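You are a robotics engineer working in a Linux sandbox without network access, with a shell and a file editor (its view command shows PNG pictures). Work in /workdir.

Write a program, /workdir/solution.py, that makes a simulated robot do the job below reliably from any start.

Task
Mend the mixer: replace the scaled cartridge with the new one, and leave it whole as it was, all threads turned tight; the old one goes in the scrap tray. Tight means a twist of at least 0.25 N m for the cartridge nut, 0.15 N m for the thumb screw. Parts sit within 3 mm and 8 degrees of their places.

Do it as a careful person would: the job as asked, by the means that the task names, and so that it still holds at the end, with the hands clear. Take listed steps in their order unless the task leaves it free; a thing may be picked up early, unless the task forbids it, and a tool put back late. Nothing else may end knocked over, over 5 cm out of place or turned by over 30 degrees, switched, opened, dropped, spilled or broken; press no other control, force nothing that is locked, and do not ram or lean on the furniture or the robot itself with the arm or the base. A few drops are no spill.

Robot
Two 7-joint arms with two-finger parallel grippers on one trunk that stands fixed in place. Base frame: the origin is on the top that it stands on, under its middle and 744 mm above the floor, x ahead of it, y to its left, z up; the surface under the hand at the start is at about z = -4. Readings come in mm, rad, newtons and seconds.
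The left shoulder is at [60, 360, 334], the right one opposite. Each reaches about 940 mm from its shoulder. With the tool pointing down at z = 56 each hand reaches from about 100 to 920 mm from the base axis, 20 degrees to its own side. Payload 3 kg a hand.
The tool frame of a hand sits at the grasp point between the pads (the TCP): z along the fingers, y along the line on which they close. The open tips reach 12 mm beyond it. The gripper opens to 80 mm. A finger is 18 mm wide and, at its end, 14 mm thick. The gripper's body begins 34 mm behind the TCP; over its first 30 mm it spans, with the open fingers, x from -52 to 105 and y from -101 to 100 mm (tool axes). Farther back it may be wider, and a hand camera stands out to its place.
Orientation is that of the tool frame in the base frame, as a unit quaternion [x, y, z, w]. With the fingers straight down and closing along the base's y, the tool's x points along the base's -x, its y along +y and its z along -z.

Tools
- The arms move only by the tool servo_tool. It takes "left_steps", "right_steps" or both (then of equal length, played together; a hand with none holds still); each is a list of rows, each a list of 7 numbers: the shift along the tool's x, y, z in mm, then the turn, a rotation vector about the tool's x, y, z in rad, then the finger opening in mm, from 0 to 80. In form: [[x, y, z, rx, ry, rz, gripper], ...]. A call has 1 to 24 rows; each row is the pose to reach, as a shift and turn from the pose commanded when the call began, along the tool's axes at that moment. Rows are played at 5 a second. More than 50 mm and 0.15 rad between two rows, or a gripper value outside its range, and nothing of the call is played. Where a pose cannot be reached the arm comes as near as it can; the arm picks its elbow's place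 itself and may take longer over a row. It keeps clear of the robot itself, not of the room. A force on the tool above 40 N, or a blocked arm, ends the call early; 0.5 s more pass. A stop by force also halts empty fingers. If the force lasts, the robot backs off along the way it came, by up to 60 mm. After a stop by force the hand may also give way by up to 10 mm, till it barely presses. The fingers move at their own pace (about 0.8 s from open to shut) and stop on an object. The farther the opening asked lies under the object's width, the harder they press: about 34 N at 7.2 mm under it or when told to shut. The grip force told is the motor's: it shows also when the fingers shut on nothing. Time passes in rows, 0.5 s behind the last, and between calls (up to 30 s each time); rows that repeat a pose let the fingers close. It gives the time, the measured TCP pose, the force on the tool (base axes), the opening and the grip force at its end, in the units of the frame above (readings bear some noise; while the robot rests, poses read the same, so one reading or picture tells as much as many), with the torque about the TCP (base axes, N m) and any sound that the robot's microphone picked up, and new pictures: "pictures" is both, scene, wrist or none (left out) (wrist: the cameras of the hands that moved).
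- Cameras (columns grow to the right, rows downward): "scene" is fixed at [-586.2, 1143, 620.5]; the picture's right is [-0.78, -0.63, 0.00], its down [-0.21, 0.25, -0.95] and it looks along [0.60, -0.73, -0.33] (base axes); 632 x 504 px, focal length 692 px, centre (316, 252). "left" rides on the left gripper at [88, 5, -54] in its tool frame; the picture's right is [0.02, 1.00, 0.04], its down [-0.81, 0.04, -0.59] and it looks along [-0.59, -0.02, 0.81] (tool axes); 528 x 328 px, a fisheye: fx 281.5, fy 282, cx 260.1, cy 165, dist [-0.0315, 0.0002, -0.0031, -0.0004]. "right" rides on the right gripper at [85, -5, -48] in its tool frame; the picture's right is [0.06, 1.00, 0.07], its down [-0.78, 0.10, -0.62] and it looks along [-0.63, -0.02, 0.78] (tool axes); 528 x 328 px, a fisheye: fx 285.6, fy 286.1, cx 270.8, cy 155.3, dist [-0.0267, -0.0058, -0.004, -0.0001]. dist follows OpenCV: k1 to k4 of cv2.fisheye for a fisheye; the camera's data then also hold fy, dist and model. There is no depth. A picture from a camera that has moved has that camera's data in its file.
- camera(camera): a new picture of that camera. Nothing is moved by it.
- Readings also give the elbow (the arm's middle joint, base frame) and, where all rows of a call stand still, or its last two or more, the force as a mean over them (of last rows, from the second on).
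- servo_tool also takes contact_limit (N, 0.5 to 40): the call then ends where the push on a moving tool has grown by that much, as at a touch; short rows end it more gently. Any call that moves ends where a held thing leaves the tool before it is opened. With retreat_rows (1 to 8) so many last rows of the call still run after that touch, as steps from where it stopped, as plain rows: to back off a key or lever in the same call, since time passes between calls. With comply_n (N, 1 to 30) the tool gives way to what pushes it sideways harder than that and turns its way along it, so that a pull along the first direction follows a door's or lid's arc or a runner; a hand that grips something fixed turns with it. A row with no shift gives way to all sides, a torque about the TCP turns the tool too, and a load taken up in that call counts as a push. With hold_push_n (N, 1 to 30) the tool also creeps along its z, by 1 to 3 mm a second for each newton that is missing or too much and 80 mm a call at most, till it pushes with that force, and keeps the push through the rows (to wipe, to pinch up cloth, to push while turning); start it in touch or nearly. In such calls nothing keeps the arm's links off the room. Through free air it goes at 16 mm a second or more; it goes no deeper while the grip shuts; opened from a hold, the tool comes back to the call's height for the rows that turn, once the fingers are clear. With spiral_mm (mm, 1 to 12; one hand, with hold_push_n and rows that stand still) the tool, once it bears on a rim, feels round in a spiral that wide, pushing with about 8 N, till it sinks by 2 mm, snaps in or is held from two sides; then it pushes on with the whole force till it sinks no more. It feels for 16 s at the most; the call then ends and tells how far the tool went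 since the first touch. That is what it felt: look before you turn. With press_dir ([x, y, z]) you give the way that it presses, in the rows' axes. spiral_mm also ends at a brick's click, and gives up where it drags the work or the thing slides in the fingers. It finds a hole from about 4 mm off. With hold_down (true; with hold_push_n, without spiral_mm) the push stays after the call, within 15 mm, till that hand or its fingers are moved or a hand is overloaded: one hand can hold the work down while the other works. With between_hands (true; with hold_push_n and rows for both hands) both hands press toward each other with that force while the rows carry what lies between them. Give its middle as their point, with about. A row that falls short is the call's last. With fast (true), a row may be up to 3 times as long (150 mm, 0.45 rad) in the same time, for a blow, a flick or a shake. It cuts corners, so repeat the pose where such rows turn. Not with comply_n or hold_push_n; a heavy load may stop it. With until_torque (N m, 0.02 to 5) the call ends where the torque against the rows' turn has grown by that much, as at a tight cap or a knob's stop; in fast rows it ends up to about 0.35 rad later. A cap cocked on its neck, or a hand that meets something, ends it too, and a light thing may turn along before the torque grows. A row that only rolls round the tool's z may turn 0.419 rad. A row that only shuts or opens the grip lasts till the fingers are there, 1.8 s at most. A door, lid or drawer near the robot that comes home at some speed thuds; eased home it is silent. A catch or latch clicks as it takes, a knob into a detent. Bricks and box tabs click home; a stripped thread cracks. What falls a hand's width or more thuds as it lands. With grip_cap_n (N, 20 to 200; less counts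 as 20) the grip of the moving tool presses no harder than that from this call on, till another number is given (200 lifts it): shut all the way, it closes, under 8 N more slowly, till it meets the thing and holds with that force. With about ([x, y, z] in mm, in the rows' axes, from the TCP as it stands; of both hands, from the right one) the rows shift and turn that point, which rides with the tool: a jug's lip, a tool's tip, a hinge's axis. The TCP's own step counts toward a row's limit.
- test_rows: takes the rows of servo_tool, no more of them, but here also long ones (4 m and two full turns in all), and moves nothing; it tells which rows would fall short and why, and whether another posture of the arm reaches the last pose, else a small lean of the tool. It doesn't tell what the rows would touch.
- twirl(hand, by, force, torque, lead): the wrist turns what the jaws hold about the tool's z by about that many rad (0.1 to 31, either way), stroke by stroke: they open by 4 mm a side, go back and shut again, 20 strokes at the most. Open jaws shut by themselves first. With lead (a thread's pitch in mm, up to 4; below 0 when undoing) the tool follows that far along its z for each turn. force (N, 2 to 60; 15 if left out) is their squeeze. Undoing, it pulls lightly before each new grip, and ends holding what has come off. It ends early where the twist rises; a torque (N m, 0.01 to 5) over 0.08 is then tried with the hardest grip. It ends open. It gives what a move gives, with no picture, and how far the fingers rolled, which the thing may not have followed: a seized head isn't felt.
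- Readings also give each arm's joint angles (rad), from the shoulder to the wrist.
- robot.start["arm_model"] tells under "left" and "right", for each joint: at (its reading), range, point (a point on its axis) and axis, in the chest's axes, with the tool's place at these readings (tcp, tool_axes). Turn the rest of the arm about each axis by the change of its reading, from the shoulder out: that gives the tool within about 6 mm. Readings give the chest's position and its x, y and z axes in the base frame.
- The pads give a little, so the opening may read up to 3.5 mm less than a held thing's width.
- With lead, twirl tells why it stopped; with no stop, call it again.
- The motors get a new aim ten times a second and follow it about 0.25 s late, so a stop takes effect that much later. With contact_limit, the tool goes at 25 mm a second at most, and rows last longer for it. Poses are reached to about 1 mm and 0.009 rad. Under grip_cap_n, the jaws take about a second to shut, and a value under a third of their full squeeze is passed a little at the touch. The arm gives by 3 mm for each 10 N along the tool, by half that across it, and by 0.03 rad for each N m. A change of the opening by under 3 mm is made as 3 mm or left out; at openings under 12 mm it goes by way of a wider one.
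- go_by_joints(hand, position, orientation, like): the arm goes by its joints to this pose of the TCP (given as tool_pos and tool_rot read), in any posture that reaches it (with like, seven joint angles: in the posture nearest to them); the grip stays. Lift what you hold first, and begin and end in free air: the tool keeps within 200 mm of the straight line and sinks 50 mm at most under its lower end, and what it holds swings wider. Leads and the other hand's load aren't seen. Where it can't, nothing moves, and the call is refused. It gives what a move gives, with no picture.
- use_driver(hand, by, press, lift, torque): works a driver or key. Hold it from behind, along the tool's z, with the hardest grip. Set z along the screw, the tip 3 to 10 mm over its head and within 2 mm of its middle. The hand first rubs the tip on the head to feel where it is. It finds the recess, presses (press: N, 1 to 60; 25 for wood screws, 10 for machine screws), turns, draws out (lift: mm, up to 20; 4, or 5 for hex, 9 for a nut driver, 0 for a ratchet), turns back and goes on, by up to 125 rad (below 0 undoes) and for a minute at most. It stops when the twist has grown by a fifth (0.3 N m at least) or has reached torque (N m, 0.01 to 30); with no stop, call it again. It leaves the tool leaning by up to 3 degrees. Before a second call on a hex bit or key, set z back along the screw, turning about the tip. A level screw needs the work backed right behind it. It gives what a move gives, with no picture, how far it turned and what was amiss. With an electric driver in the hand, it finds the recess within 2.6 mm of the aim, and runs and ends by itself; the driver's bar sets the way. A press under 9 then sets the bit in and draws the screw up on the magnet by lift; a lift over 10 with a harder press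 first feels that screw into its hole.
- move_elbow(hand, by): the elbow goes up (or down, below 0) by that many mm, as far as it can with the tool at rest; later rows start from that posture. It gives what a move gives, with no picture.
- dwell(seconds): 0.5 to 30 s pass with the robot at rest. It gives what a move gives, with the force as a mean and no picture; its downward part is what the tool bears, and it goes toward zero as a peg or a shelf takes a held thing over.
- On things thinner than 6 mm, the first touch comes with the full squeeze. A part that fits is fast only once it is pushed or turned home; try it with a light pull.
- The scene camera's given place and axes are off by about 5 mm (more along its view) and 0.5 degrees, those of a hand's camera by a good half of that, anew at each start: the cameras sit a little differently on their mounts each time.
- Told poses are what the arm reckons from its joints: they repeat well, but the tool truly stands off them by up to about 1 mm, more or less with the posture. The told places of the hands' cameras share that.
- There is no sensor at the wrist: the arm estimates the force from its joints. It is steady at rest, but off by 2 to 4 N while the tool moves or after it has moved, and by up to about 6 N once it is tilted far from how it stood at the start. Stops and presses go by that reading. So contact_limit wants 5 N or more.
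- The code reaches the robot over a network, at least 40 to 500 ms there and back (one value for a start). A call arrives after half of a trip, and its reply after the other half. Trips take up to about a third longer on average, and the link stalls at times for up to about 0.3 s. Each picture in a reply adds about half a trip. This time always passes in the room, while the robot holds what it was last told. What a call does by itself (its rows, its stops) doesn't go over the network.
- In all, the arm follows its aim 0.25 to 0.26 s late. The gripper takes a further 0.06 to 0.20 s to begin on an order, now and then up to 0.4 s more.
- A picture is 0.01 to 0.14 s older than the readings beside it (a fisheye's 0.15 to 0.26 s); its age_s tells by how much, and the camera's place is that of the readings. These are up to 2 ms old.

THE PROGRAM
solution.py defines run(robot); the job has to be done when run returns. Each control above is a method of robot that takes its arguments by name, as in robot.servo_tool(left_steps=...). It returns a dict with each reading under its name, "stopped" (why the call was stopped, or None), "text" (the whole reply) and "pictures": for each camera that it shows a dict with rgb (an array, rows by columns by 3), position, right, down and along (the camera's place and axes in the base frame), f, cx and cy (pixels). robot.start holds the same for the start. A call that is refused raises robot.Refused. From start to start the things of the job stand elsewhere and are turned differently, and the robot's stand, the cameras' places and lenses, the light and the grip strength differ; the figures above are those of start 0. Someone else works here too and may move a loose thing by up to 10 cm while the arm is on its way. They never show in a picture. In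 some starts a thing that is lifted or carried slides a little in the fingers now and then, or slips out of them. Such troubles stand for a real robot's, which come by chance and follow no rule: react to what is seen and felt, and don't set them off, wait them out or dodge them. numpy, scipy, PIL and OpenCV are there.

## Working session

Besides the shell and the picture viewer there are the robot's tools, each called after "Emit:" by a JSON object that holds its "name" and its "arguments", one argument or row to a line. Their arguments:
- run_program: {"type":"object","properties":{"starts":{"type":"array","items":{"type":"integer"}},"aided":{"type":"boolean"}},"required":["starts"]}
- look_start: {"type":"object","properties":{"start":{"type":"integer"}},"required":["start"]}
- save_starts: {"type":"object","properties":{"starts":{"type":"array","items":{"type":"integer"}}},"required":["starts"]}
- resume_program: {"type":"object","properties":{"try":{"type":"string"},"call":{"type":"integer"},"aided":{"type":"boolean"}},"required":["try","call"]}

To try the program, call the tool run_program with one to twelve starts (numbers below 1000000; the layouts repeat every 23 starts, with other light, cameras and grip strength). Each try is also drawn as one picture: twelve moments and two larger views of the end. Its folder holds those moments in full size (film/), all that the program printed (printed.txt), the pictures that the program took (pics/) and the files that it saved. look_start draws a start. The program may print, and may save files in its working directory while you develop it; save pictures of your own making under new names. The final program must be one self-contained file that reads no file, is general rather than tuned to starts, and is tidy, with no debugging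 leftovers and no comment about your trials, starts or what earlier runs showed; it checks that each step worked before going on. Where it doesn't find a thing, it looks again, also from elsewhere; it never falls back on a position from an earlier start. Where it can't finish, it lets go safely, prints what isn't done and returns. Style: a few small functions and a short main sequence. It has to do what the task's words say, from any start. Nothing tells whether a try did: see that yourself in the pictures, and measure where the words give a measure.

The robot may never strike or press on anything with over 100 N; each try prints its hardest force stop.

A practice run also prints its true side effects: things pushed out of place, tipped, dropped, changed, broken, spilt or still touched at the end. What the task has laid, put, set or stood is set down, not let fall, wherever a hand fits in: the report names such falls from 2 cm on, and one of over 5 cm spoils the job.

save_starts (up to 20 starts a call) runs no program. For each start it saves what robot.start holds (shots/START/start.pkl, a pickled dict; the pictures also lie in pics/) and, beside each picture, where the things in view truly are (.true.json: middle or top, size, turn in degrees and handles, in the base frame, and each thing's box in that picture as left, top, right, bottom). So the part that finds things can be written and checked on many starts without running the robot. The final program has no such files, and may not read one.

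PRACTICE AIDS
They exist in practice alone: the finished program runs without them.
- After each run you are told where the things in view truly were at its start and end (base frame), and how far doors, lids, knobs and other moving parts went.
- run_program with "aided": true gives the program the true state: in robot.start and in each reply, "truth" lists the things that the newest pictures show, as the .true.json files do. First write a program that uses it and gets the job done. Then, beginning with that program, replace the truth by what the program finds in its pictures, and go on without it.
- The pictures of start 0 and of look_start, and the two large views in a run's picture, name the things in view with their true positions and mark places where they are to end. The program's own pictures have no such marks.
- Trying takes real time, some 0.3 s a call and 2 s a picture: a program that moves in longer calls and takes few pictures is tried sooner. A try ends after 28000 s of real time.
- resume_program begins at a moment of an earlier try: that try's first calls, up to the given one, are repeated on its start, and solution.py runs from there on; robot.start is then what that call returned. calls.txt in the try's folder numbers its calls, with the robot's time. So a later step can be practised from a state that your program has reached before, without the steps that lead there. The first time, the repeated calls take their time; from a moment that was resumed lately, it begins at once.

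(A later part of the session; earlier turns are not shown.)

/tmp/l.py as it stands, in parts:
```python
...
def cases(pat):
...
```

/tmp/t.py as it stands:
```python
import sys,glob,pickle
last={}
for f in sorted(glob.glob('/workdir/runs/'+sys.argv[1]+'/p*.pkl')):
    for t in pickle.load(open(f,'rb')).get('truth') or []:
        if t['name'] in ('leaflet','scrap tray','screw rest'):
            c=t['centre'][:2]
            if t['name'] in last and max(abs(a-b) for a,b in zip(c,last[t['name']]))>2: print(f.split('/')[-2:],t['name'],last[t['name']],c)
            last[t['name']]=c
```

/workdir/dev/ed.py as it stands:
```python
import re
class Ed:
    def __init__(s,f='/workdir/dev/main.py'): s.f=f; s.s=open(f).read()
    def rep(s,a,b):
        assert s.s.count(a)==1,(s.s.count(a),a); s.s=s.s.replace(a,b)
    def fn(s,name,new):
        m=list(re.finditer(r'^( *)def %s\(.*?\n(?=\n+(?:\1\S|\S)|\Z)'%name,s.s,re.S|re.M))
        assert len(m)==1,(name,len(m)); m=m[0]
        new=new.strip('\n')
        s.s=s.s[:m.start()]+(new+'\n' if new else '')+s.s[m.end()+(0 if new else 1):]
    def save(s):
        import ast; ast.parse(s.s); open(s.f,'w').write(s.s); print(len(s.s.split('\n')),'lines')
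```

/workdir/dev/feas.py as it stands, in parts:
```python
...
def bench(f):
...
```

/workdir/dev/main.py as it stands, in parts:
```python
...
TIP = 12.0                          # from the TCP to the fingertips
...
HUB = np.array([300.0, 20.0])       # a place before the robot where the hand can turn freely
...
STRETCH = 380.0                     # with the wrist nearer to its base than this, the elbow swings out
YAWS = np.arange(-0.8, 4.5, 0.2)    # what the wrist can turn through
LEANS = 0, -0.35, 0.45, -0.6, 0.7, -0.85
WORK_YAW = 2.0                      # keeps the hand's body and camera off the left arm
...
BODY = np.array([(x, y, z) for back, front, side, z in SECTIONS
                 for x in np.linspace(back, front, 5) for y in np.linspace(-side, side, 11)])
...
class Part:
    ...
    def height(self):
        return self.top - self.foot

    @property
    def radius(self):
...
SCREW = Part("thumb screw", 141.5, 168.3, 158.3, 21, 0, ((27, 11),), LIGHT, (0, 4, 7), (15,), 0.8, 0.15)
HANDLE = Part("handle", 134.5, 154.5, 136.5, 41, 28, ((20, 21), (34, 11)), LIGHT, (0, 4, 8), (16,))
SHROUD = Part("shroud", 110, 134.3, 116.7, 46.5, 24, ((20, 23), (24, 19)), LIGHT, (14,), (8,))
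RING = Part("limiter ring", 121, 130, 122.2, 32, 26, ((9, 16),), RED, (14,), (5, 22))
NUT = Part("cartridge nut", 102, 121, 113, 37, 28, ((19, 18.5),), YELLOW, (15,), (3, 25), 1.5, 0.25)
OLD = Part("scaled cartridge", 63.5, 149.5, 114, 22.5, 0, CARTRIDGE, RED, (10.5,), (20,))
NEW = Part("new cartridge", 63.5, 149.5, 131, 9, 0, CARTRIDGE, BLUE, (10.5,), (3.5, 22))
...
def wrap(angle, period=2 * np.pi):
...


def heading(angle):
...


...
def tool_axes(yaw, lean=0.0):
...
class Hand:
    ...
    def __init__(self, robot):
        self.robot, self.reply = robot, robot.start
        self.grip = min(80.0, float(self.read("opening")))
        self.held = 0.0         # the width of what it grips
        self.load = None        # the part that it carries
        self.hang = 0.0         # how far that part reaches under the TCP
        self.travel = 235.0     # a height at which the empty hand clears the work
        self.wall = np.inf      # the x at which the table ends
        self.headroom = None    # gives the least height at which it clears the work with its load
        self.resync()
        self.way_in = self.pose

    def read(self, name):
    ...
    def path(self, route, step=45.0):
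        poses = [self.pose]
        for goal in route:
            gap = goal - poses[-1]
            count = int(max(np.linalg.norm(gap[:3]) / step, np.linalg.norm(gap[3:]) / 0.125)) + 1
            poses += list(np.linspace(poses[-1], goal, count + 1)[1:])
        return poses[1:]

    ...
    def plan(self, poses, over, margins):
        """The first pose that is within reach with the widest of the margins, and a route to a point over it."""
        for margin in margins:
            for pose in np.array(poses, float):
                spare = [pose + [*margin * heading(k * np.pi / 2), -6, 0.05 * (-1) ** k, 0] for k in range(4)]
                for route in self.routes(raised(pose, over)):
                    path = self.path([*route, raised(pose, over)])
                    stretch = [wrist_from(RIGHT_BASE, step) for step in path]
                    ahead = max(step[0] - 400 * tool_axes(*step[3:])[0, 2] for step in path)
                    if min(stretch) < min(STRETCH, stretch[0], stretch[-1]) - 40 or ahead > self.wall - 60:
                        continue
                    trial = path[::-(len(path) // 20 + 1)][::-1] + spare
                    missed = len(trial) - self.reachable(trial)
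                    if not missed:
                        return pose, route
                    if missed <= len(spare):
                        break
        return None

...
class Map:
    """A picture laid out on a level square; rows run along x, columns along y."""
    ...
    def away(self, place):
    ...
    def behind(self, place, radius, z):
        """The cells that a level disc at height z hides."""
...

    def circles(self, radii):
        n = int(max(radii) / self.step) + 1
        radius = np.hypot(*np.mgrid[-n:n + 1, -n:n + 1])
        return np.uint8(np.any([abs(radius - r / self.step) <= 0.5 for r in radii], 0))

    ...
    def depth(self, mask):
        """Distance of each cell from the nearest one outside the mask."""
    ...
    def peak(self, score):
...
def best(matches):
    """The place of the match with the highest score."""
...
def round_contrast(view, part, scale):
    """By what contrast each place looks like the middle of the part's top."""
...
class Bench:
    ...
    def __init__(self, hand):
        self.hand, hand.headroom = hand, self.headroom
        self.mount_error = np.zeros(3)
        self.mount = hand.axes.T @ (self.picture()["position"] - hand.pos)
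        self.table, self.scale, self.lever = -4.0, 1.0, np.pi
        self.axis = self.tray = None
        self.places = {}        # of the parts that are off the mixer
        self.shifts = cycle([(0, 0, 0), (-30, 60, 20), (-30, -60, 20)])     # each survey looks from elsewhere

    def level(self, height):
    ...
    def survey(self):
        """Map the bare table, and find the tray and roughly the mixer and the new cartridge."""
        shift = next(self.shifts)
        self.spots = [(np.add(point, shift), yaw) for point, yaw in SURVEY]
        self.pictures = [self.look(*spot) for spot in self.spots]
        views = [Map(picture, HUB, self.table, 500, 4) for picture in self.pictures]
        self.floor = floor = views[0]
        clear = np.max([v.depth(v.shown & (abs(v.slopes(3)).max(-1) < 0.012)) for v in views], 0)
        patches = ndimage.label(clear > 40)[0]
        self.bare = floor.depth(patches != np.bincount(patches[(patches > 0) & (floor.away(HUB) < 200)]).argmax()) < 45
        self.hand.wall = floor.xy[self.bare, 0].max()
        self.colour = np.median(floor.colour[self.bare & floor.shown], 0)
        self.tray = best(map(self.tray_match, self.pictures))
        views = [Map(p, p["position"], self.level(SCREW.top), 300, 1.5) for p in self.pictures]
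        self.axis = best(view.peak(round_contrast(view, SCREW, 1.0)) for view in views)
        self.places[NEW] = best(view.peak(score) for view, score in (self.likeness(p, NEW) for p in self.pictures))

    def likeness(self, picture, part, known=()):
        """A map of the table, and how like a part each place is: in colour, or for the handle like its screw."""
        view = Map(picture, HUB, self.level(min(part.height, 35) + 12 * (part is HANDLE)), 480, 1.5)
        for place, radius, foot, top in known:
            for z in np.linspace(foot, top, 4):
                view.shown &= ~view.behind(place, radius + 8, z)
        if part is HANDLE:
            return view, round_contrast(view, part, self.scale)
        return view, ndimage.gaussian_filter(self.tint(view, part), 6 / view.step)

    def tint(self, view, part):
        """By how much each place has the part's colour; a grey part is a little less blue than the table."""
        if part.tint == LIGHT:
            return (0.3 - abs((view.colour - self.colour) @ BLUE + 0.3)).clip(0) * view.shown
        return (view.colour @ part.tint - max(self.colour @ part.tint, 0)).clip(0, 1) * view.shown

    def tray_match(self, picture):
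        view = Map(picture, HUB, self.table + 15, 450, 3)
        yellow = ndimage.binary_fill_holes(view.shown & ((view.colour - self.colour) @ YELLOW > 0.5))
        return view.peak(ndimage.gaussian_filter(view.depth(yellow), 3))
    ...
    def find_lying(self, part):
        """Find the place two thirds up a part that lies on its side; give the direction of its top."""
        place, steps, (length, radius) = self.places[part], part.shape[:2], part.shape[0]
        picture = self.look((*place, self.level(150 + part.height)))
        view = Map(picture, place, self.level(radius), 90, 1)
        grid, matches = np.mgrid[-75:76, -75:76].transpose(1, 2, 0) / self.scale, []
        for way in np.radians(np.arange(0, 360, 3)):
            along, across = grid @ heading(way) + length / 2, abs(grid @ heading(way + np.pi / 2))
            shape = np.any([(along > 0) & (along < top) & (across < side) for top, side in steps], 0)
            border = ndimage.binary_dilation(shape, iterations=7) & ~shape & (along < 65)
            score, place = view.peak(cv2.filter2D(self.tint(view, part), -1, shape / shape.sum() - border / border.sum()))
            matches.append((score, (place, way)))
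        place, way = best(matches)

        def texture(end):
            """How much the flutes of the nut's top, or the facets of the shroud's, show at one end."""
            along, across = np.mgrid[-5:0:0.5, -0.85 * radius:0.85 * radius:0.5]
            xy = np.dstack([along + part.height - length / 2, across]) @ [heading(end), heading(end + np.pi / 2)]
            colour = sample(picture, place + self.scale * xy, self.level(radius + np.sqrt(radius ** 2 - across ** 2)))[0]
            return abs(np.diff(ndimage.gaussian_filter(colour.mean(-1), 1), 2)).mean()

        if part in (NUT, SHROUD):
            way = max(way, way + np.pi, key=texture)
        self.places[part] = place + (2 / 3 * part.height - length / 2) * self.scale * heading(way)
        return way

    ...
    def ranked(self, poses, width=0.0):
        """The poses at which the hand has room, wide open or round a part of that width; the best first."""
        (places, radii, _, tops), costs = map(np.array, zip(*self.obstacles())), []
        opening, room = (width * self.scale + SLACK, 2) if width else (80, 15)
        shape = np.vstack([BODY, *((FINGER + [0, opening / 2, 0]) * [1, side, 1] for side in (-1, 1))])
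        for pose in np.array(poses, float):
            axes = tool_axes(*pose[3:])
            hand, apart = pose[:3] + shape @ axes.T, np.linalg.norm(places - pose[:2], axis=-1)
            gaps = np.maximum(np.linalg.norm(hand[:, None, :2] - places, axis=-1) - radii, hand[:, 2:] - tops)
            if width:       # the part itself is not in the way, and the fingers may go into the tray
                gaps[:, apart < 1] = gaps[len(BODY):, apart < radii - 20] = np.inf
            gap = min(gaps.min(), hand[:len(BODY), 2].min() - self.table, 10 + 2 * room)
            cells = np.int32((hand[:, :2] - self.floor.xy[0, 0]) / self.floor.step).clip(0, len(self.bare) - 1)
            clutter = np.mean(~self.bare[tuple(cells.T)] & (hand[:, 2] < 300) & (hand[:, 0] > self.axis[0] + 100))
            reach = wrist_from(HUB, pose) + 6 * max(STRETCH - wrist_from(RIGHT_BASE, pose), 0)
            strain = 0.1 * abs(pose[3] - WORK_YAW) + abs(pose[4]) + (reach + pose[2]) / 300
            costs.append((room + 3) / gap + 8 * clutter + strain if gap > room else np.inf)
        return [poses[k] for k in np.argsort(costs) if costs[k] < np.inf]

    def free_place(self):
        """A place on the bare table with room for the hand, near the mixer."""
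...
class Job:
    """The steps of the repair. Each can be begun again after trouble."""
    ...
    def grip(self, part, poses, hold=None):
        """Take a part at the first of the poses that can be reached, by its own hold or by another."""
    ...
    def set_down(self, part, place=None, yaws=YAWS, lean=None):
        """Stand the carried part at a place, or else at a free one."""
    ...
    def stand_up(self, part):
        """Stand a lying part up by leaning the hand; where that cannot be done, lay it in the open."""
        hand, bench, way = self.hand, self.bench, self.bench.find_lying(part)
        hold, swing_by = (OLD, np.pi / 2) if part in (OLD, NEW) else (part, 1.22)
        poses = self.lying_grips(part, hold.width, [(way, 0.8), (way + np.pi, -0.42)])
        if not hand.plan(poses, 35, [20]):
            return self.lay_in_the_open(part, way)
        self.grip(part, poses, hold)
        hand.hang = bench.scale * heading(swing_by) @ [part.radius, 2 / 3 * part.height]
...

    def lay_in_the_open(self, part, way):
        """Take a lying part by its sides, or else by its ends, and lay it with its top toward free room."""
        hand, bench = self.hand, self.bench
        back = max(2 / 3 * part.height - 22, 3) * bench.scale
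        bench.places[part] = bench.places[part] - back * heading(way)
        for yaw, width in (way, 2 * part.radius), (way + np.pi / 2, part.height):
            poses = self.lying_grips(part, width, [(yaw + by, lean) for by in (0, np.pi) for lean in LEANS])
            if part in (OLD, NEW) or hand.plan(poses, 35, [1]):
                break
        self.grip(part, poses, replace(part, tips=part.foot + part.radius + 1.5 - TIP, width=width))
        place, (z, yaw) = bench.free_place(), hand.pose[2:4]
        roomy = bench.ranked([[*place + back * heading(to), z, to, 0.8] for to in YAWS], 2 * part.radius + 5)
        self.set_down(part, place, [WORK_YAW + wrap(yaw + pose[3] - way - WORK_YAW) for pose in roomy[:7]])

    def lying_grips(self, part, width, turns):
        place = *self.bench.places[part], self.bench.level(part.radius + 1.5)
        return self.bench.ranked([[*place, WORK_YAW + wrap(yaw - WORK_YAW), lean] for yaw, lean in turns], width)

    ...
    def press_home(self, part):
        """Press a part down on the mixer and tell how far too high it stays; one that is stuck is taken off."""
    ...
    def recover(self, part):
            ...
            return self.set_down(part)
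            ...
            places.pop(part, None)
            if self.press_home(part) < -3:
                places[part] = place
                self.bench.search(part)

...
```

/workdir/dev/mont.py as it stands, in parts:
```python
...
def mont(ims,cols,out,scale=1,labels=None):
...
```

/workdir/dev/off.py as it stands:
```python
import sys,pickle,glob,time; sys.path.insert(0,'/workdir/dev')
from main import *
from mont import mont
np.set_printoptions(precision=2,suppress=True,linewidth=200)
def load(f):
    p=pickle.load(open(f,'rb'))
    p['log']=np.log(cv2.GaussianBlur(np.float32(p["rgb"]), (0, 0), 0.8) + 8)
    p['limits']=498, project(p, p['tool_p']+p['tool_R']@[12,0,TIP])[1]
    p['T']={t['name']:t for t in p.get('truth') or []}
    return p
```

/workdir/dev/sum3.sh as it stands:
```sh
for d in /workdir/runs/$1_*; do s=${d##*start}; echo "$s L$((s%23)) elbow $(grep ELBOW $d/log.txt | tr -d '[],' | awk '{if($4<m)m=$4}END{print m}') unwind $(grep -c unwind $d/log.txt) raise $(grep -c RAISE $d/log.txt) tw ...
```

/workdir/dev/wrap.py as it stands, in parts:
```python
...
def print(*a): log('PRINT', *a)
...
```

View /workdir/dev/m.png

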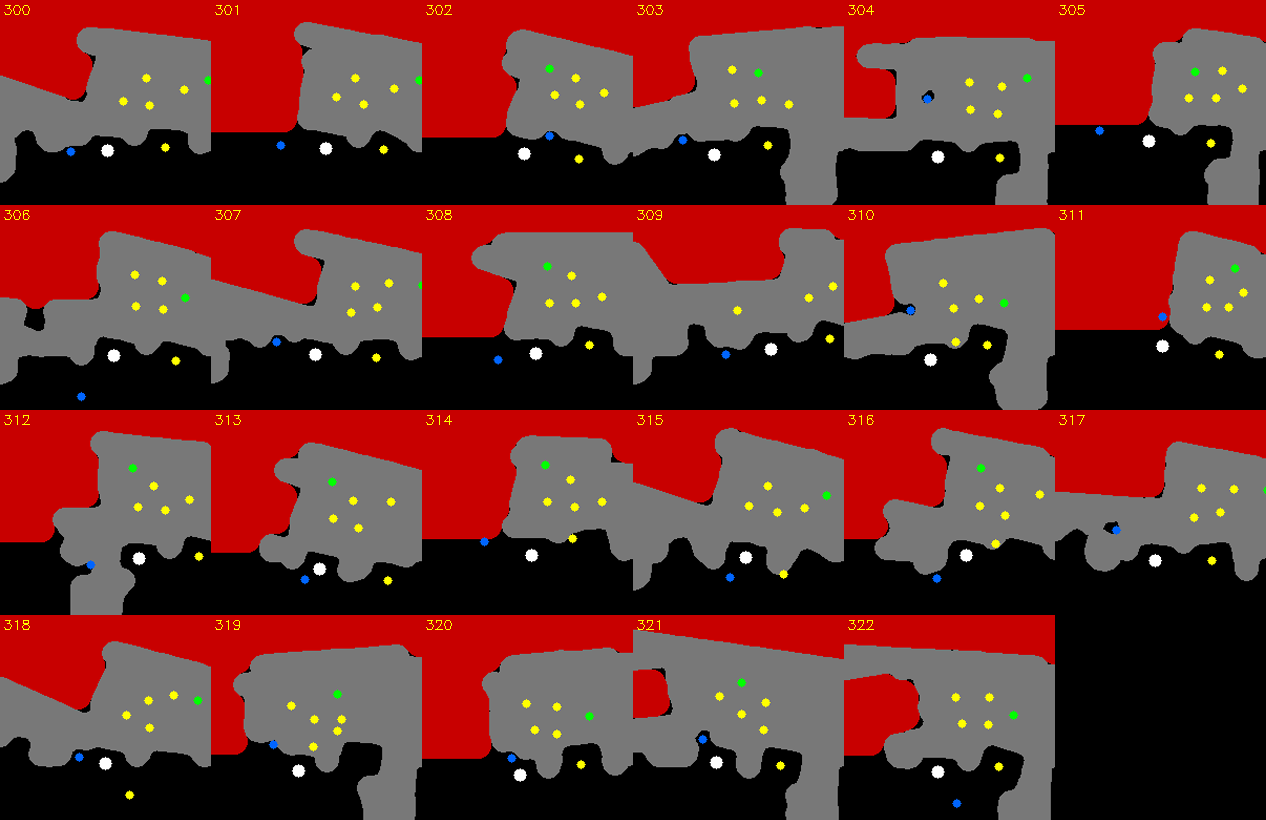

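```bash
cd /workdir; cat > /tmp/b.py <<'E'
import sys,re; sys.path.insert(0,'/workdir/dev')
from off import *
from feas import bench
ims=[];L=[]
for d in sorted(glob.glob('/workdir/runs/068_*')+glob.glob('/workdir/runs/074_*'))[:23]+['/workdir/runs/066_start239']:
    b=bench(d+'/step02.st'); f=b.floor
    views=[Map(p,HUB,-4,500,4) for p in b.pictures]
    plain=np.any([v.shown&(np.ptp(v.colour-b.colour,axis=-1)<0.1) for v in views],0)
    other=~(ndimage.binary_opening(plain,iterations=2)|b.bare)&(f.xy[...,0]>b.axis[0]+80)&(f.away(b.tray)>100)
    big=f.depth(f.depth(other)<35)<45
    big&=other
    im=np.dstack([~other*120+big*200,~other*120,~other*120]).astype(np.uint8).copy()
    px=lambda p:tuple(int(x) for x in ((p-f.xy[0,0])/4)[::-1])
    for p,q in b.places.items(): cv2.circle(im,px(q),4,(0,100,255) if p is NEW else (255,255,0),-1)
    cv2.circle(im,px(b.axis),6,(255,255,255),-1)
    ims.append(im[70:235,50:][::-1,::-1].copy()); L.append(d[-3:])
mont(ims,6,'/workdir/dev/m.png',1,L)
E
python3 /tmp/b.py
```

```text
(no output)
```

View /workdir/dev/m.png

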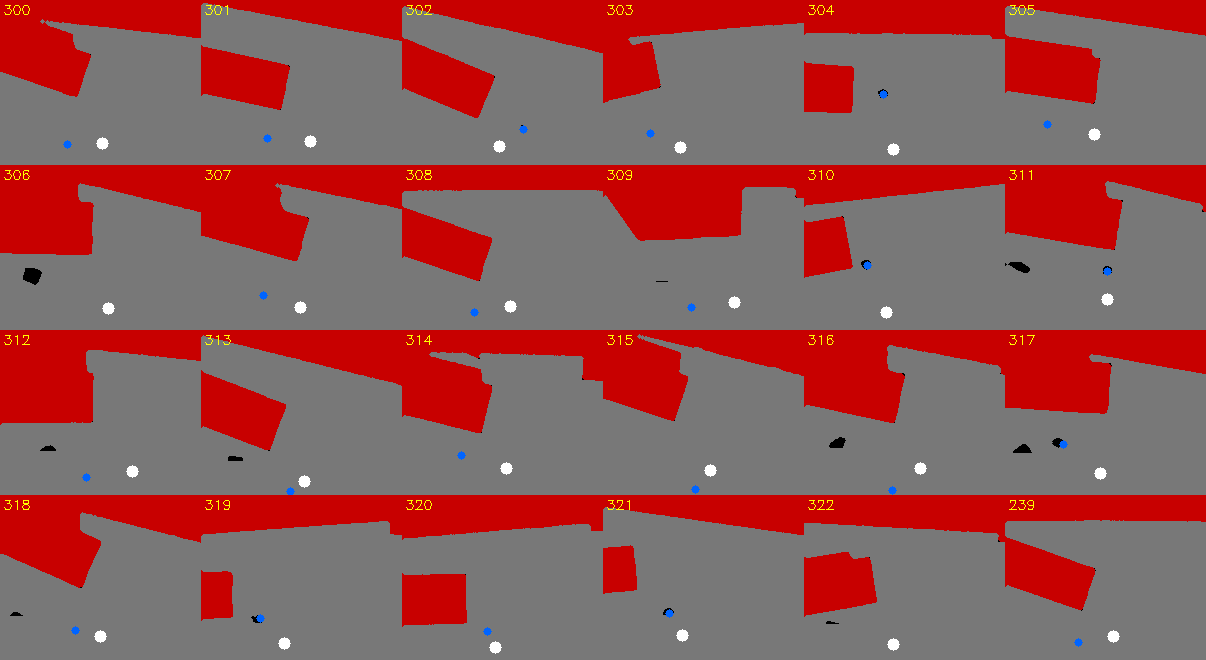

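```bash
cd /workdir; diff -q dev/main.py dev/main_v10.py; cat > /tmp/p.py <<'E'
import sys; sys.path.insert(0,'/workdir/dev')
from ed import Ed
e=Ed()
e.rep('''        self.wall = np.inf      # the x at which the table ends
''','''        self.fouls = None       # tells whether a pose would meet the leaflet or the wall
''')
e.rep('''                    ahead = max(step[0] - 400 * tool_axes(*step[3:])[0, 2] for step in path)
                    if min(stretch) < min(STRETCH, stretch[0], stretch[-1]) - 40 or ahead > self.wall - 60:
''','''                    if min(stretch) < min(STRETCH, stretch[0], stretch[-1]) - 40 or any(map(self.fouls, spare + path)):
''')
e.rep('''np.linalg.norm(gap[3:]) / 0.125)) + 1''','''np.linalg.norm(gap[3:]) / 0.125, -gap[2] / 22)) + 1''')
e.rep('''        self.hand, hand.headroom = hand, self.headroom
''','''        self.hand, hand.headroom, hand.fouls = hand, self.headroom, self.fouls
''')
e.rep('''        self.axis = self.tray = None
''','''        self.axis = self.tray = self.leaflet = None
''')
e.rep('''        self.hand.wall = floor.xy[self.bare, 0].max()
''','''        self.wall = floor.xy[self.bare, 0].max()
''')
e.rep('''"""Map the bare table, and find the tray and roughly the mixer and the new cartridge."""''','''"""Map the bare table and the leaflet, and find the tray and roughly the mixer and the new cartridge."""''')
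e.rep('''(self.likeness(p, NEW) for p in self.pictures))
''','''(self.likeness(p, NEW) for p in self.pictures))
        self.leaflet = self.leaflet_heights(views)

    def leaflet_heights(self, views):
        """A height map, with a margin, of what is large, stands behind the mixer and leans back from its foot."""
        floor, x = self.floor, self.floor.xy[..., 0]
        table = np.any([view.shown & (np.ptp(view.colour - self.colour, axis=-1) < 0.1) for view in views], 0)
        table = ndimage.binary_opening(table, iterations=2) | self.bare | (floor.away(self.tray) < 100)
        covered = ~table & (x > self.axis[0] + 80)
        large = covered & (floor.depth(floor.depth(covered) < 35) < 45)
        foot = ndimage.minimum_filter(np.where(large, x, x.max()).min(0), 30)
        return ndimage.maximum_filter(np.where(large, np.minimum(10 + 2.6 * (x - foot), 280), -50), 7)

    def fouls(self, pose):
        if self.leaflet is None:
            return False
        axes = tool_axes(*pose[3:])
        hand = pose[:3] + BODY @ axes.T
        cells = np.int32((hand[:, :2] - self.floor.xy[0, 0]) / self.floor.step + 0.5).clip(0, len(self.leaflet) - 1)
        return np.any(hand[:, 2] < self.leaflet[tuple(cells.T)]) or pose[0] - 400 * axes[0, 2] > self.wall - 60
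''')
e.rep('''            cells = np.int32((hand[:, :2] - self.floor.xy[0, 0]) / self.floor.step).clip(0, len(self.bare) - 1)
            clutter = np.mean(~self.bare[tuple(cells.T)] & (hand[:, 2] < 300) & (hand[:, 0] > self.axis[0] + 100))
''','')
e.rep("(room + 3) / gap + 8 * clutter + strain","(room + 3) / gap + strain")
e.rep('''            axes = tool_axes(*pose[3:])
            hand, apart = pose[:3] + shape @ axes.T, np''','''            hand, apart = pose[:3] + shape @ tool_axes(*pose[3:]).T, np''')
# known things are left out of maps
e.fn('behind','''
    def leave_out(self, drums):
        """Count what upright drums hide as not shown."""
        for place, radius, foot, top in drums:
            for gain in (self.eye[2] - self.z) / (self.eye[2] - np.linspace(foot, top, 4)).clip(1):
                self.shown &= self.away(self.eye[:2] + gain * (place - self.eye[:2])) > gain * (radius + 8)
        return self
''')
e.rep('''(part is HANDLE)), 480, 1.5)
        for place, radius, foot, top in known:
            for z in np.linspace(foot, top, 4):
                view.shown &= ~view.behind(place, radius + 8, z)
''','''(part is HANDLE)), 480, 1.5)
        view.leave_out(known)
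''')
e.rep("        return self\n\n    def circles","\n    def circles")
e.rep('''        view = Map(picture, place, self.level(radius), 90, 1)
''','''        view = Map(picture, place, self.level(radius), 90, 1)
        tint, near = self.tint(view, part), view.away(place) < 30
''')
e.rep("view.peak(cv2.filter2D(self.tint(view, part), -1, shape / shape.sum() - border / border.sum()))","view.peak(cv2.filter2D(tint, -1, shape / shape.sum() - border / border.sum()) * near)")
e.fn('lay_in_the_open','''
    def lay_in_the_open(self, part, way):
        """Take a lying part by its sides, or else by its neck or its ends, and lay it with its top toward free room."""
        hand, bench, waist = self.hand, self.bench, self.bench.places[part]
        holds = [(3, way, 2 * part.radius), (3, way + np.pi / 2, part.height)]
        if part in (OLD, NEW):
            holds = [(32, way, 2 * part.radius), (6, way, OLD.width), (48, way, 2 * part.radius), (-4, way, OLD.width)]
        for back, yaw, width in holds:
            bench.places[part] = waist - back * bench.scale * heading(way)
            poses = self.lying_grips(part, width, [(yaw + by, lean) for by in (0, np.pi) for lean in LEANS])
            if hand.plan(poses, 35, [1]):
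                break
        self.grip(part, poses, replace(part, tips=part.foot + part.radius + 1.5 - TIP, width=width))
        place, (z, yaw) = bench.free_place(), hand.pose[2:4]
        roomy = bench.ranked([[*place + back * heading(to), z, to, 0.8] for to in YAWS], 2 * part.radius + 5)
        self.set_down(part, place, [WORK_YAW + wrap(yaw + pose[3] - way - WORK_YAW) for pose in roomy[:7]])
''')
e.rep('''            if self.press_home(part) < -3:
''','''            if (part is OLD and NEW not in places) or self.press_home(part) < -3:
''')
e.save()
E
python3 /tmp/p.py
cat >> dev/feas.py <<'E'
_bench = bench
def bench(f):
    b = _bench(f)
    if 'leaflet' not in b.__dict__:
        b.wall = b.floor.xy[b.bare, 0].max(); b.leaflet = b.leaflet_heights([Map(p, HUB, -4, 500, 4) for p in b.pictures])
    b.hand.fouls = b.fouls
    return b
E
cat > /tmp/l2.py <<'E'
exec(open('/tmp/l.py').read().split("if __name__")[0])
for d,b,p,part,t in cases(sys.argv[1]):
    way=b.find_lying(part); waist=b.places[part]; j=Job.__new__(Job); j.bench=b
    ok=lambda ps:sum(not b.fouls(np.array(p)) for p in ps)
    hold=OLD if part in (OLD,NEW) else part
    out=[ok(j.lying_grips(part,hold.width,[(way,.8),(way+np.pi,-.42)]))]
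    holds = [(3, way, 2 * part.radius), (3, way + np.pi / 2, part.height)]
    if part in (OLD, NEW): holds = [(32, way, 2 * part.radius), (6, way, OLD.width), (48, way, 2 * part.radius), (-4, way, OLD.width)]
    for back,yaw,width in holds:
        b.places[part]=waist-back*b.scale*heading(way); out.append(ok(j.lying_grips(part, width, [(yaw + by, lean) for by in (0, np.pi) for lean in LEANS])))
    print(d[-3:],part.name[:6],waist.round(),'%.1f'%way,out)
E
python3 /tmp/l2.py '074_*'
```

```text
912 lines
312 shroud [278. -88.] 5.4 [2, 5, 6]
314 scaled [286. -43.] 0.2 [0, 0, 3, 0, 4]
315 scaled [150. -59.] 6.0 [0, 0, 0, 0, 0]
315 new ca [-51. 158.] 2.0 [2, 5, 6, 3, 6]
315 shroud [174. -31.] 5.0 [0, 0, 0]
316 scaled [265. -52.] 0.1 [0, 0, 3, 0, 3]
316 cartri [245. -66.] 5.6 [0, 0, 0]
317 scaled [284.  55.] 0.5 [0, 0, 7, 0, 5]
317 shroud [398. 286.] 5.1 [0, 0, 0]
318 scaled [36. 60.] 2.1 [0, 6, 3, 6, 1]
318 new ca [298. 267.] 1.0 [0, 2, 0, 4, 0]
318 shroud [349. -20.] 5.6 [2, 4, 8]
319 scaled [265. 159.] 0.7 [0, 0, 0, 1, 0]
319 cartri [285.  62.] 1.3 [0, 4, 6]
320 scaled [77. 17.] 3.8 [1, 5, 7, 2, 7]
321 new ca [404. 236.] 1.2 [0, 0, 3, 1, 6]
322 new ca [119. -67.] 4.2 [0, 0, 0, 0, 0]
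329 scaled [140. -24.] 2.5 [0, 0, 1, 0, 1]
329 new ca [ 66. 148.] 2.9 [0, 0, 0, 0, 0]
```

```bash
cd /workdir; cp dev/main.py dev/main_v11.py; cp /tmp/t.py dev/moved.py; cp /tmp/l.py dev/lying.py; cp /tmp/l2.py dev/lying2.py; cat dev/main.py dev/wrap.py > solution.py && echo "def tell(*a): pass" >> solution.py
```

```text
(no output)
```

Emit:
{"name": "run_program", "arguments": {
  "starts": [305,306,308,310,311,312,313,314,315,316,318,322],
  "aided": true
}}

```text
start 305: the program ran to its end; ended at 37 s after 33 calls; force stops 0; side effects: none; picture: runs/075_start305/film.png
truly, at the start (base frame, mm): new cartridge middle [238.0, 345.0, 40.0], turned -42.0 degrees; mixer handle middle [167.0, 172.0, 149.0], turned -99.0 degrees; tap shroud middle [202.0, 166.0, 124.0], turned -99.0 degrees; thumb screw middle [202.0, 166.0, 159.0], turned 2.0 degrees; scrap top [195.0, -67.0, -2.0], turned -90.0 degrees; leaflet middle [442.0, 346.0, 118.0], turned -99.0 degrees
truly, at the end (base frame, mm): new cartridge middle [238.0, 345.0, 40.0], turned -42.0 degrees; mixer handle middle [167.0, 172.0, 149.0], turned -99.0 degrees; tap shroud middle [202.0, 166.0, 124.0], turned -99.0 degrees; thumb screw middle [202.0, 166.0, 159.0], turned 2.0 degrees; scrap top [195.0, -67.0, -2.0], turned -90.0 degrees; leaflet middle [442.0, 346.0, 118.0], turned -99.0 degrees; scrap tray middle [195.0, -67.0, 8.0], turned -90.0 degrees

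start 306: the program ran to its end; ended at 36 s after 33 calls; force stops 0; side effects: none; picture: runs/075_start306/film.png
truly, at the start (base frame, mm): new cartridge middle [26.0, 201.0, 40.0], turned 26.0 degrees; mixer handle middle [132.0, 98.0, 150.0], turned -104.0 degrees; tap shroud middle [167.0, 90.0, 125.0], turned -104.0 degrees; thumb screw middle [167.0, 90.0, 160.0], turned 38.0 degrees; scrap top [145.0, -144.0, -2.0], turned -104.0 degrees; leaflet middle [483.0, 373.0, 135.0], turned -91.0 degrees; screw rest middle [293.0, 388.0, 5.0], turned 69.0 degrees
truly, at the end (base frame, mm): new cartridge middle [26.0, 201.0, 40.0], turned 26.0 degrees; mixer handle middle [132.0, 98.0, 150.0], turned -104.0 degrees; tap shroud middle [167.0, 90.0, 125.0], turned -104.0 degrees; thumb screw middle [167.0, 90.0, 160.0], turned 38.0 degrees; scrap top [145.0, -144.0, -2.0], turned -104.0 degrees; leaflet middle [483.0, 373.0, 135.0], turned -91.0 degrees; screw rest middle [293.0, 388.0, 5.0], turned 69.0 degrees

start 308: the program ran to its end; ended at 42 s after 33 calls; force stops 0; side effects: none; picture: runs/075_start308/film.png
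truly, at the start (base frame, mm): new cartridge middle [149.0, 230.0, 36.0], turned -137.0 degrees; mixer handle middle [141.0, 92.0, 131.0], turned -90.0 degrees; tap shroud middle [173.0, 92.0, 110.0], turned -90.0 degrees; thumb screw middle [173.0, 92.0, 142.0], turned 39.0 degrees; scrap top [203.0, -118.0, -1.0], turned -103.0 degrees; leaflet middle [420.0, 367.0, 117.0], turned -109.0 degrees; scrap tray middle [203.0, -118.0, 10.0], turned -103.0 degrees
truly, at the end (base frame, mm): new cartridge middle [149.0, 230.0, 36.0], turned -137.0 degrees; mixer handle middle [141.0, 92.0, 131.0], turned -90.0 degrees; tap shroud middle [173.0, 92.0, 110.0], turned -90.0 degrees; thumb screw middle [173.0, 92.0, 142.0], turned 39.0 degrees; scrap top [203.0, -118.0, -1.0], turned -103.0 degrees; screw rest middle [207.0, 318.0, 19.0], turned 164.0 degrees; leaflet middle [420.0, 367.0, 117.0], turned -109.0 degrees

start 310: the program ran to its end; ended at 44 s after 33 calls; force stops 0; side effects: none; picture: runs/075_start310/film.png
truly, at the start (base frame, mm): new cartridge middle [338.0, 270.0, 33.0], turned -133.0 degrees; mixer handle middle [117.0, 191.0, 132.0], turned -84.0 degrees; tap shroud middle [149.0, 194.0, 110.0], turned -84.0 degrees; thumb screw middle [149.0, 194.0, 143.0], turned -149.0 degrees; scrap top [207.0, -20.0, -5.0], turned -103.0 degrees; leaflet middle [387.0, 569.0, 135.0], turned -79.0 degrees
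truly, at the end (base frame, mm): new cartridge middle [338.0, 270.0, 33.0], turned -133.0 degrees; mixer handle middle [117.0, 191.0, 132.0], turned -84.0 degrees; tap shroud middle [149.0, 194.0, 110.0], turned -84.0 degrees; thumb screw middle [149.0, 194.0, 143.0], turned -149.0 degrees; scrap top [207.0, -20.0, -5.0], turned -103.0 degrees; scrap tray middle [207.0, -20.0, 5.0], turned -103.0 degrees

start 311: the program ran to its end; ended at 50 s after 33 calls; force stops 0; side effects: none; picture: runs/075_start311/film.png
truly, at the start (base frame, mm): new cartridge middle [315.0, 112.0, 41.0], turned -82.0 degrees; mixer handle middle [168.0, 124.0, 152.0], turned -104.0 degrees; tap shroud middle [203.0, 116.0, 126.0], turned -104.0 degrees; thumb screw middle [203.0, 116.0, 161.0], turned -104.0 degrees; leaflet middle [531.0, 282.0, 132.0], turned -100.0 degrees; screw rest middle [326.0, 451.0, 22.0], turned -122.0 degrees
truly, at the end (base frame, mm): new cartridge middle [315.0, 112.0, 41.0], turned -82.0 degrees; mixer handle middle [168.0, 124.0, 152.0], turned -104.0 degrees; tap shroud middle [203.0, 116.0, 126.0], turned -104.0 degrees; thumb screw middle [203.0, 116.0, 161.0], turned -104.0 degrees; scrap top [168.0, -102.0, -1.0], turned -105.0 degrees; leaflet middle [531.0, 282.0, 132.0], turned -100.0 degrees

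start 312: the program ran to its end; ended at 37 s after 33 calls; force stops 0; side effects: none; picture: runs/075_start312/film.png
truly, at the start (base frame, mm): new cartridge middle [132.0, 188.0, 37.0], turned 134.0 degrees; mixer handle middle [144.0, -2.0, 134.0], turned -96.0 degrees; tap shroud middle [176.0, -5.0, 112.0], turned -96.0 degrees; thumb screw middle [176.0, -5.0, 144.0], turned 103.0 degrees; scrap top [183.0, -233.0, 0.0], turned -105.0 degrees; leaflet middle [461.0, 359.0, 130.0], turned -90.0 degrees; scrap tray middle [183.0, -233.0, 11.0], turned -105.0 degrees
truly, at the end (base frame, mm): new cartridge middle [132.0, 188.0, 37.0], turned 134.0 degrees; mixer handle middle [144.0, -2.0, 134.0], turned -96.0 degrees; tap shroud middle [176.0, -5.0, 112.0], turned -96.0 degrees; thumb screw middle [176.0, -5.0, 144.0], turned 103.0 degrees; scrap top [183.0, -233.0, 0.0], turned -105.0 degrees; screw rest middle [245.0, 320.0, 6.0], turned -52.0 degrees; leaflet middle [461.0, 359.0, 130.0], turned -90.0 degrees

start 313: the program ran to its end; ended at 38 s after 33 calls; force stops 0; side effects: none; picture: runs/075_start313/film.png
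truly, at the start (base frame, mm): mixer handle middle [105.0, 117.0, 130.0], turned -104.0 degrees; tap shroud middle [135.0, 109.0, 109.0], turned -104.0 degrees; thumb screw middle [135.0, 109.0, 140.0], turned -162.0 degrees; scrap top [89.0, -146.0, -1.0], turned -104.0 degrees; leaflet middle [421.0, 411.0, 129.0], turned -111.0 degrees
truly, at the end (base frame, mm): new cartridge middle [84.0, 172.0, 35.0], turned -12.0 degrees; mixer handle middle [105.0, 117.0, 130.0], turned -104.0 degrees; tap shroud middle [135.0, 109.0, 109.0], turned -104.0 degrees; thumb screw middle [135.0, 109.0, 140.0], turned -162.0 degrees; scrap top [89.0, -146.0, -1.0], turned -104.0 degrees; leaflet middle [421.0, 411.0, 129.0], turned -111.0 degrees; screw rest middle [206.0, 385.0, 4.0], turned -94.0 degrees

start 314: the program ran to its end; ended at 36 s after 33 calls; force stops 0; side effects: none; picture: runs/075_start314/film.png
truly, at the start (base frame, mm): new cartridge middle [236.0, 287.0, 37.0], turned -3.0 degrees; mixer handle middle [152.0, 108.0, 144.0], turned -92.0 degrees; tap shroud middle [187.0, 107.0, 120.0], turned -92.0 degrees; thumb screw middle [187.0, 107.0, 156.0], turned -86.0 degrees; scrap top [209.0, -114.0, -5.0], turned -79.0 degrees; leaflet middle [472.0, 389.0, 127.0], turned -104.0 degrees
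truly, at the end (base frame, mm): new cartridge middle [236.0, 287.0, 37.0], turned -3.0 degrees; mixer handle middle [152.0, 108.0, 144.0], turned -92.0 degrees; tap shroud middle [187.0, 107.0, 120.0], turned -92.0 degrees; thumb screw middle [187.0, 107.0, 156.0], turned -86.0 degrees; scrap top [209.0, -114.0, -5.0], turned -79.0 degrees; leaflet middle [472.0, 389.0, 127.0], turned -104.0 degrees

start 315: the program ran to its end; ended at 47 s after 33 calls; force stops 0; side effects: none; picture: runs/075_start315/film.png
truly, at the start (base frame, mm): new cartridge middle [96.0, 155.0, 37.0], turned 40.0 degrees; mixer handle middle [142.0, 102.0, 146.0], turned -104.0 degrees; tap shroud middle [177.0, 93.0, 122.0], turned -104.0 degrees; thumb screw middle [177.0, 93.0, 159.0], turned -84.0 degrees; scrap top [126.0, -152.0, -5.0], turned -124.0 degrees; leaflet middle [524.0, 403.0, 121.0], turned -108.0 degrees
truly, at the end (base frame, mm): new cartridge middle [96.0, 155.0, 37.0], turned 40.0 degrees; mixer handle middle [142.0, 102.0, 146.0], turned -104.0 degrees; tap shroud middle [177.0, 93.0, 122.0], turned -104.0 degrees; thumb screw middle [177.0, 93.0, 159.0], turned -84.0 degrees; scrap top [126.0, -152.0, -5.0], turned -124.0 degrees; screw rest middle [217.0, 347.0, 2.0], turned -65.0 degrees

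start 316: the program ran to its end; ended at 37 s after 33 calls; force stops 0; side effects: none; picture: runs/075_start316/film.png
truly, at the start (base frame, mm): new cartridge middle [96.0, 170.0, 32.0], turned -23.0 degrees; mixer handle middle [155.0, 62.0, 128.0], turned -101.0 degrees; tap shroud middle [186.0, 57.0, 106.0], turned -101.0 degrees; thumb screw middle [186.0, 57.0, 138.0], turned 66.0 degrees; scrap top [173.0, -145.0, -5.0], turned -103.0 degrees; leaflet middle [507.0, 351.0, 129.0], turned -102.0 degrees; screw rest middle [282.0, 376.0, 15.0], turned -174.0 degrees
truly, at the end (base frame, mm): new cartridge middle [96.0, 170.0, 32.0], turned -23.0 degrees; mixer handle middle [155.0, 62.0, 128.0], turned -101.0 degrees; tap shroud middle [186.0, 57.0, 106.0], turned -101.0 degrees; thumb screw middle [186.0, 57.0, 138.0], turned 66.0 degrees; scrap top [173.0, -145.0, -5.0], turned -103.0 degrees; screw rest middle [282.0, 376.0, 15.0], turned -174.0 degrees; leaflet middle [507.0, 351.0, 129.0], turned -102.0 degrees

start 318: the program ran to its end; ended at 36 s after 33 calls; force stops 0; side effects: none; picture: runs/075_start318/film.png
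truly, at the start (base frame, mm): new cartridge middle [200.0, 229.0, 36.0], turned -17.0 degrees; mixer handle middle [142.0, 129.0, 132.0], turned -104.0 degrees; tap shroud middle [172.0, 121.0, 110.0], turned -104.0 degrees; thumb screw middle [172.0, 121.0, 142.0], turned 155.0 degrees; scrap top [148.0, -117.0, -1.0], turned -96.0 degrees; leaflet middle [546.0, 356.0, 135.0], turned -115.0 degrees; screw rest middle [237.0, 449.0, 5.0], turned -126.0 degrees
truly, at the end (base frame, mm): new cartridge middle [200.0, 229.0, 36.0], turned -17.0 degrees; mixer handle middle [142.0, 129.0, 132.0], turned -104.0 degrees; tap shroud middle [172.0, 121.0, 110.0], turned -104.0 degrees; thumb screw middle [172.0, 121.0, 142.0], turned 155.0 degrees; scrap top [148.0, -117.0, -1.0], turned -96.0 degrees

start 322: the program ran to its end; ended at 45 s after 33 calls; force stops 0; side effects: none; picture: runs/075_start322/film.png
truly, at the start (base frame, mm): new cartridge middle [28.0, 95.0, 38.0], turned 131.0 degrees; mixer handle middle [108.0, 166.0, 138.0], turned -93.0 degrees; tap shroud middle [140.0, 164.0, 115.0], turned -93.0 degrees; thumb screw middle [140.0, 164.0, 147.0], turned -93.0 degrees; leaflet middle [363.0, 435.0, 120.0], turned -80.0 degrees
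truly, at the end (base frame, mm): new cartridge middle [28.0, 95.0, 38.0], turned 131.0 degrees; mixer handle middle [108.0, 166.0, 138.0], turned -93.0 degrees; tap shroud middle [140.0, 164.0, 115.0], turned -93.0 degrees; thumb screw middle [140.0, 164.0, 147.0], turned -93.0 degrees; scrap top [162.0, -64.0, 0.0], turned -108.0 degrees; leaflet middle [363.0, 435.0, 120.0], turned -80.0 degrees; screw rest middle [201.0, 397.0, 6.0], turned -104.0 degrees
```

```bash
cd /workdir; W=100 N=7 bash dev/sum2.sh 075 | sed 's/yaw [-0-9.]* //'; for d in runs/075_*; do python3 dev/moved.py $(basename $d); done; bash dev/sum3.sh 075 | cut -d' ' -f1-8 | tr '\n' ';'
```

```text
== 075_start305 last: STEP 1 measure thumb screw call 5 | 
 36 CRASH Traceback (most recentlast):
ValueError: operands could not be broadcast together with shapes (401,401) (251,251) 
== 075_start306 last: STEP 1 measure thumb screw call 5 | 
 36 CRASH Traceback (most recentlast):
ValueError: operands could not be broadcast together with shapes (401,401) (251,251) 
== 075_start308 last: STEP 1 measure thumb screw call 5 | 
 41 CRASH Traceback (most recentlast):
ValueError: operands could not be broadcast together with shapes (401,401) (251,251) 
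== 075_start310 last: STEP 1 measure thumb screw call 5 | 
 43 CRASH Traceback (most recentlast):
ValueError: operands could not be broadcast together with shapes (401,401) (251,251) 
== 075_start311 last: STEP 1 measure thumb screw call 5 | 
 50 CRASH Traceback (most recentlast):
ValueError: operands could not be broadcast together with shapes (401,401) (251,251) 
== 075_start312 last: STEP 1 measure thumb screw call 5 | 
 37 CRASH Traceback (most recentlast):
ValueError: operands could not be broadcast together with shapes (401,401) (251,251) 
== 075_start313 last: STEP 1 measure thumb screw call 5 | 
 38 CRASH Traceback (most recentlast):
ValueError: operands could not be broadcast together with shapes (401,401) (251,251) 
== 075_start314 last: STEP 1 measure thumb screw call 5 | 
 36 CRASH Traceback (most recentlast):
ValueError: operands could not be broadcast together with shapes (401,401) (251,251) 
== 075_start315 last: STEP 1 measure thumb screw call 5 | 
 47 CRASH Traceback (most recentlast):
ValueError: operands could not be broadcast together with shapes (401,401) (251,251) 
== 075_start316 last: STEP 1 measure thumb screw call 5 | 
 37 CRASH Traceback (most recentlast):
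ValueError: operands could not be broadcast together with shapes (401,401) (251,251) 
== 075_start318 last: STEP 1 measure thumb screw call 5 | 
 35 CRASH Traceback (most recentlast):
ValueError: operands could not be broadcast together with shapes (401,401) (251,251) 
== 075_start322 last: STEP 1 measure thumb screw call 5 | 
 44 CRASH Traceback (most recentlast):
ValueError: operands could not be broadcast together with shapes (401,401) (251,251) 
305 L6 elbow  unwind 0 raise 0;306 L7 elbow  unwind 0 raise 0;308 L9 elbow  unwind 0 raise 0;310 L11 elbow  unwind 0 raise 0;311 L12 elbow  unwind 0 raise 0;312 L13 elbow  unwind 0 raise 0;313 L14 elbow  unwind 0 raise 0;314 L15 elbow  unwind 0 raise 0;315 L16 elbow  unwind 0 raise 0;316 L17 elbow  unwind 0 raise 0;318 L19 elbow  unwind 0 raise 0;322 L0 elbow  unwind 0 raise 0;
```

```bash
cd /workdir; cat > /tmp/p.py <<'E'
import sys; sys.path.insert(0,'/workdir/dev')
from ed import Ed
e=Ed()
e.rep('''        views = [Map(p, p["position"], self.level(SCREW.top), 300, 1.5) for p in self.pictures]
        self.axis = best(view.peak(round_contrast(view, SCREW, 1.0)) for view in views)
''','''        tops = [Map(p, p["position"], self.level(SCREW.top), 300, 1.5) for p in self.pictures]
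        self.axis = best(view.peak(round_contrast(view, SCREW, 1.0)) for view in tops)
''')
e.save()
E
python3 /tmp/p.py; cat > dev/smoke.py <<'E'
import sys,re; sys.path.insert(0,'/workdir/dev')
from off import *
from feas import bench
for d in sorted(glob.glob('/workdir/runs/068_*')+glob.glob('/workdir/runs/074_*'))[:23]:
    b=bench(d+'/step09.st'); it=iter(list(b.pictures)); b.look=lambda *a:next(it); b.shifts=cycle([0]); ax=b.axis; pl=dict(b.places); b.survey(); b.axis=ax; b.places=pl
    f=lambda at,z:''.join('#' if b.fouls(np.array([*at,z,y,0])) else '.' for y in YAWS[::2])
    print(d[-3:],f(ax,b.level(113)+6),f(b.places[NEW],b.level(50)+6),*[f(b.places[p],14) for p in (HANDLE,SHROUD,RING,NUT)],f(b.free_place(),55))
E
python3 dev/smoke.py | grep '#'; cp dev/main.py dev/main_v11.py; cat dev/main.py dev/wrap.py > solution.py && echo "def tell(*a): pass" >> solution.py
```

```text
912 lines
302 .............. .............. .............. .............. .............. .............. #.#.......##..
304 .............. .............# .............. .............. .............. .............. ..............
310 .............. ############## .............. .............. .............. .............. ..............
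311 .............. .........###.. .............. .............. .............. .............. ....##..##..##
313 .............. .............. .............. .............. .............. .............. .............#
314 .............. .........#.... .............. .............. .............. .............. #.##......####
319 .............. .#......##..## .............. .............. .............. .............. ..............
320 .............. ##......##.### .............. .............. .............. .............. ..............
```

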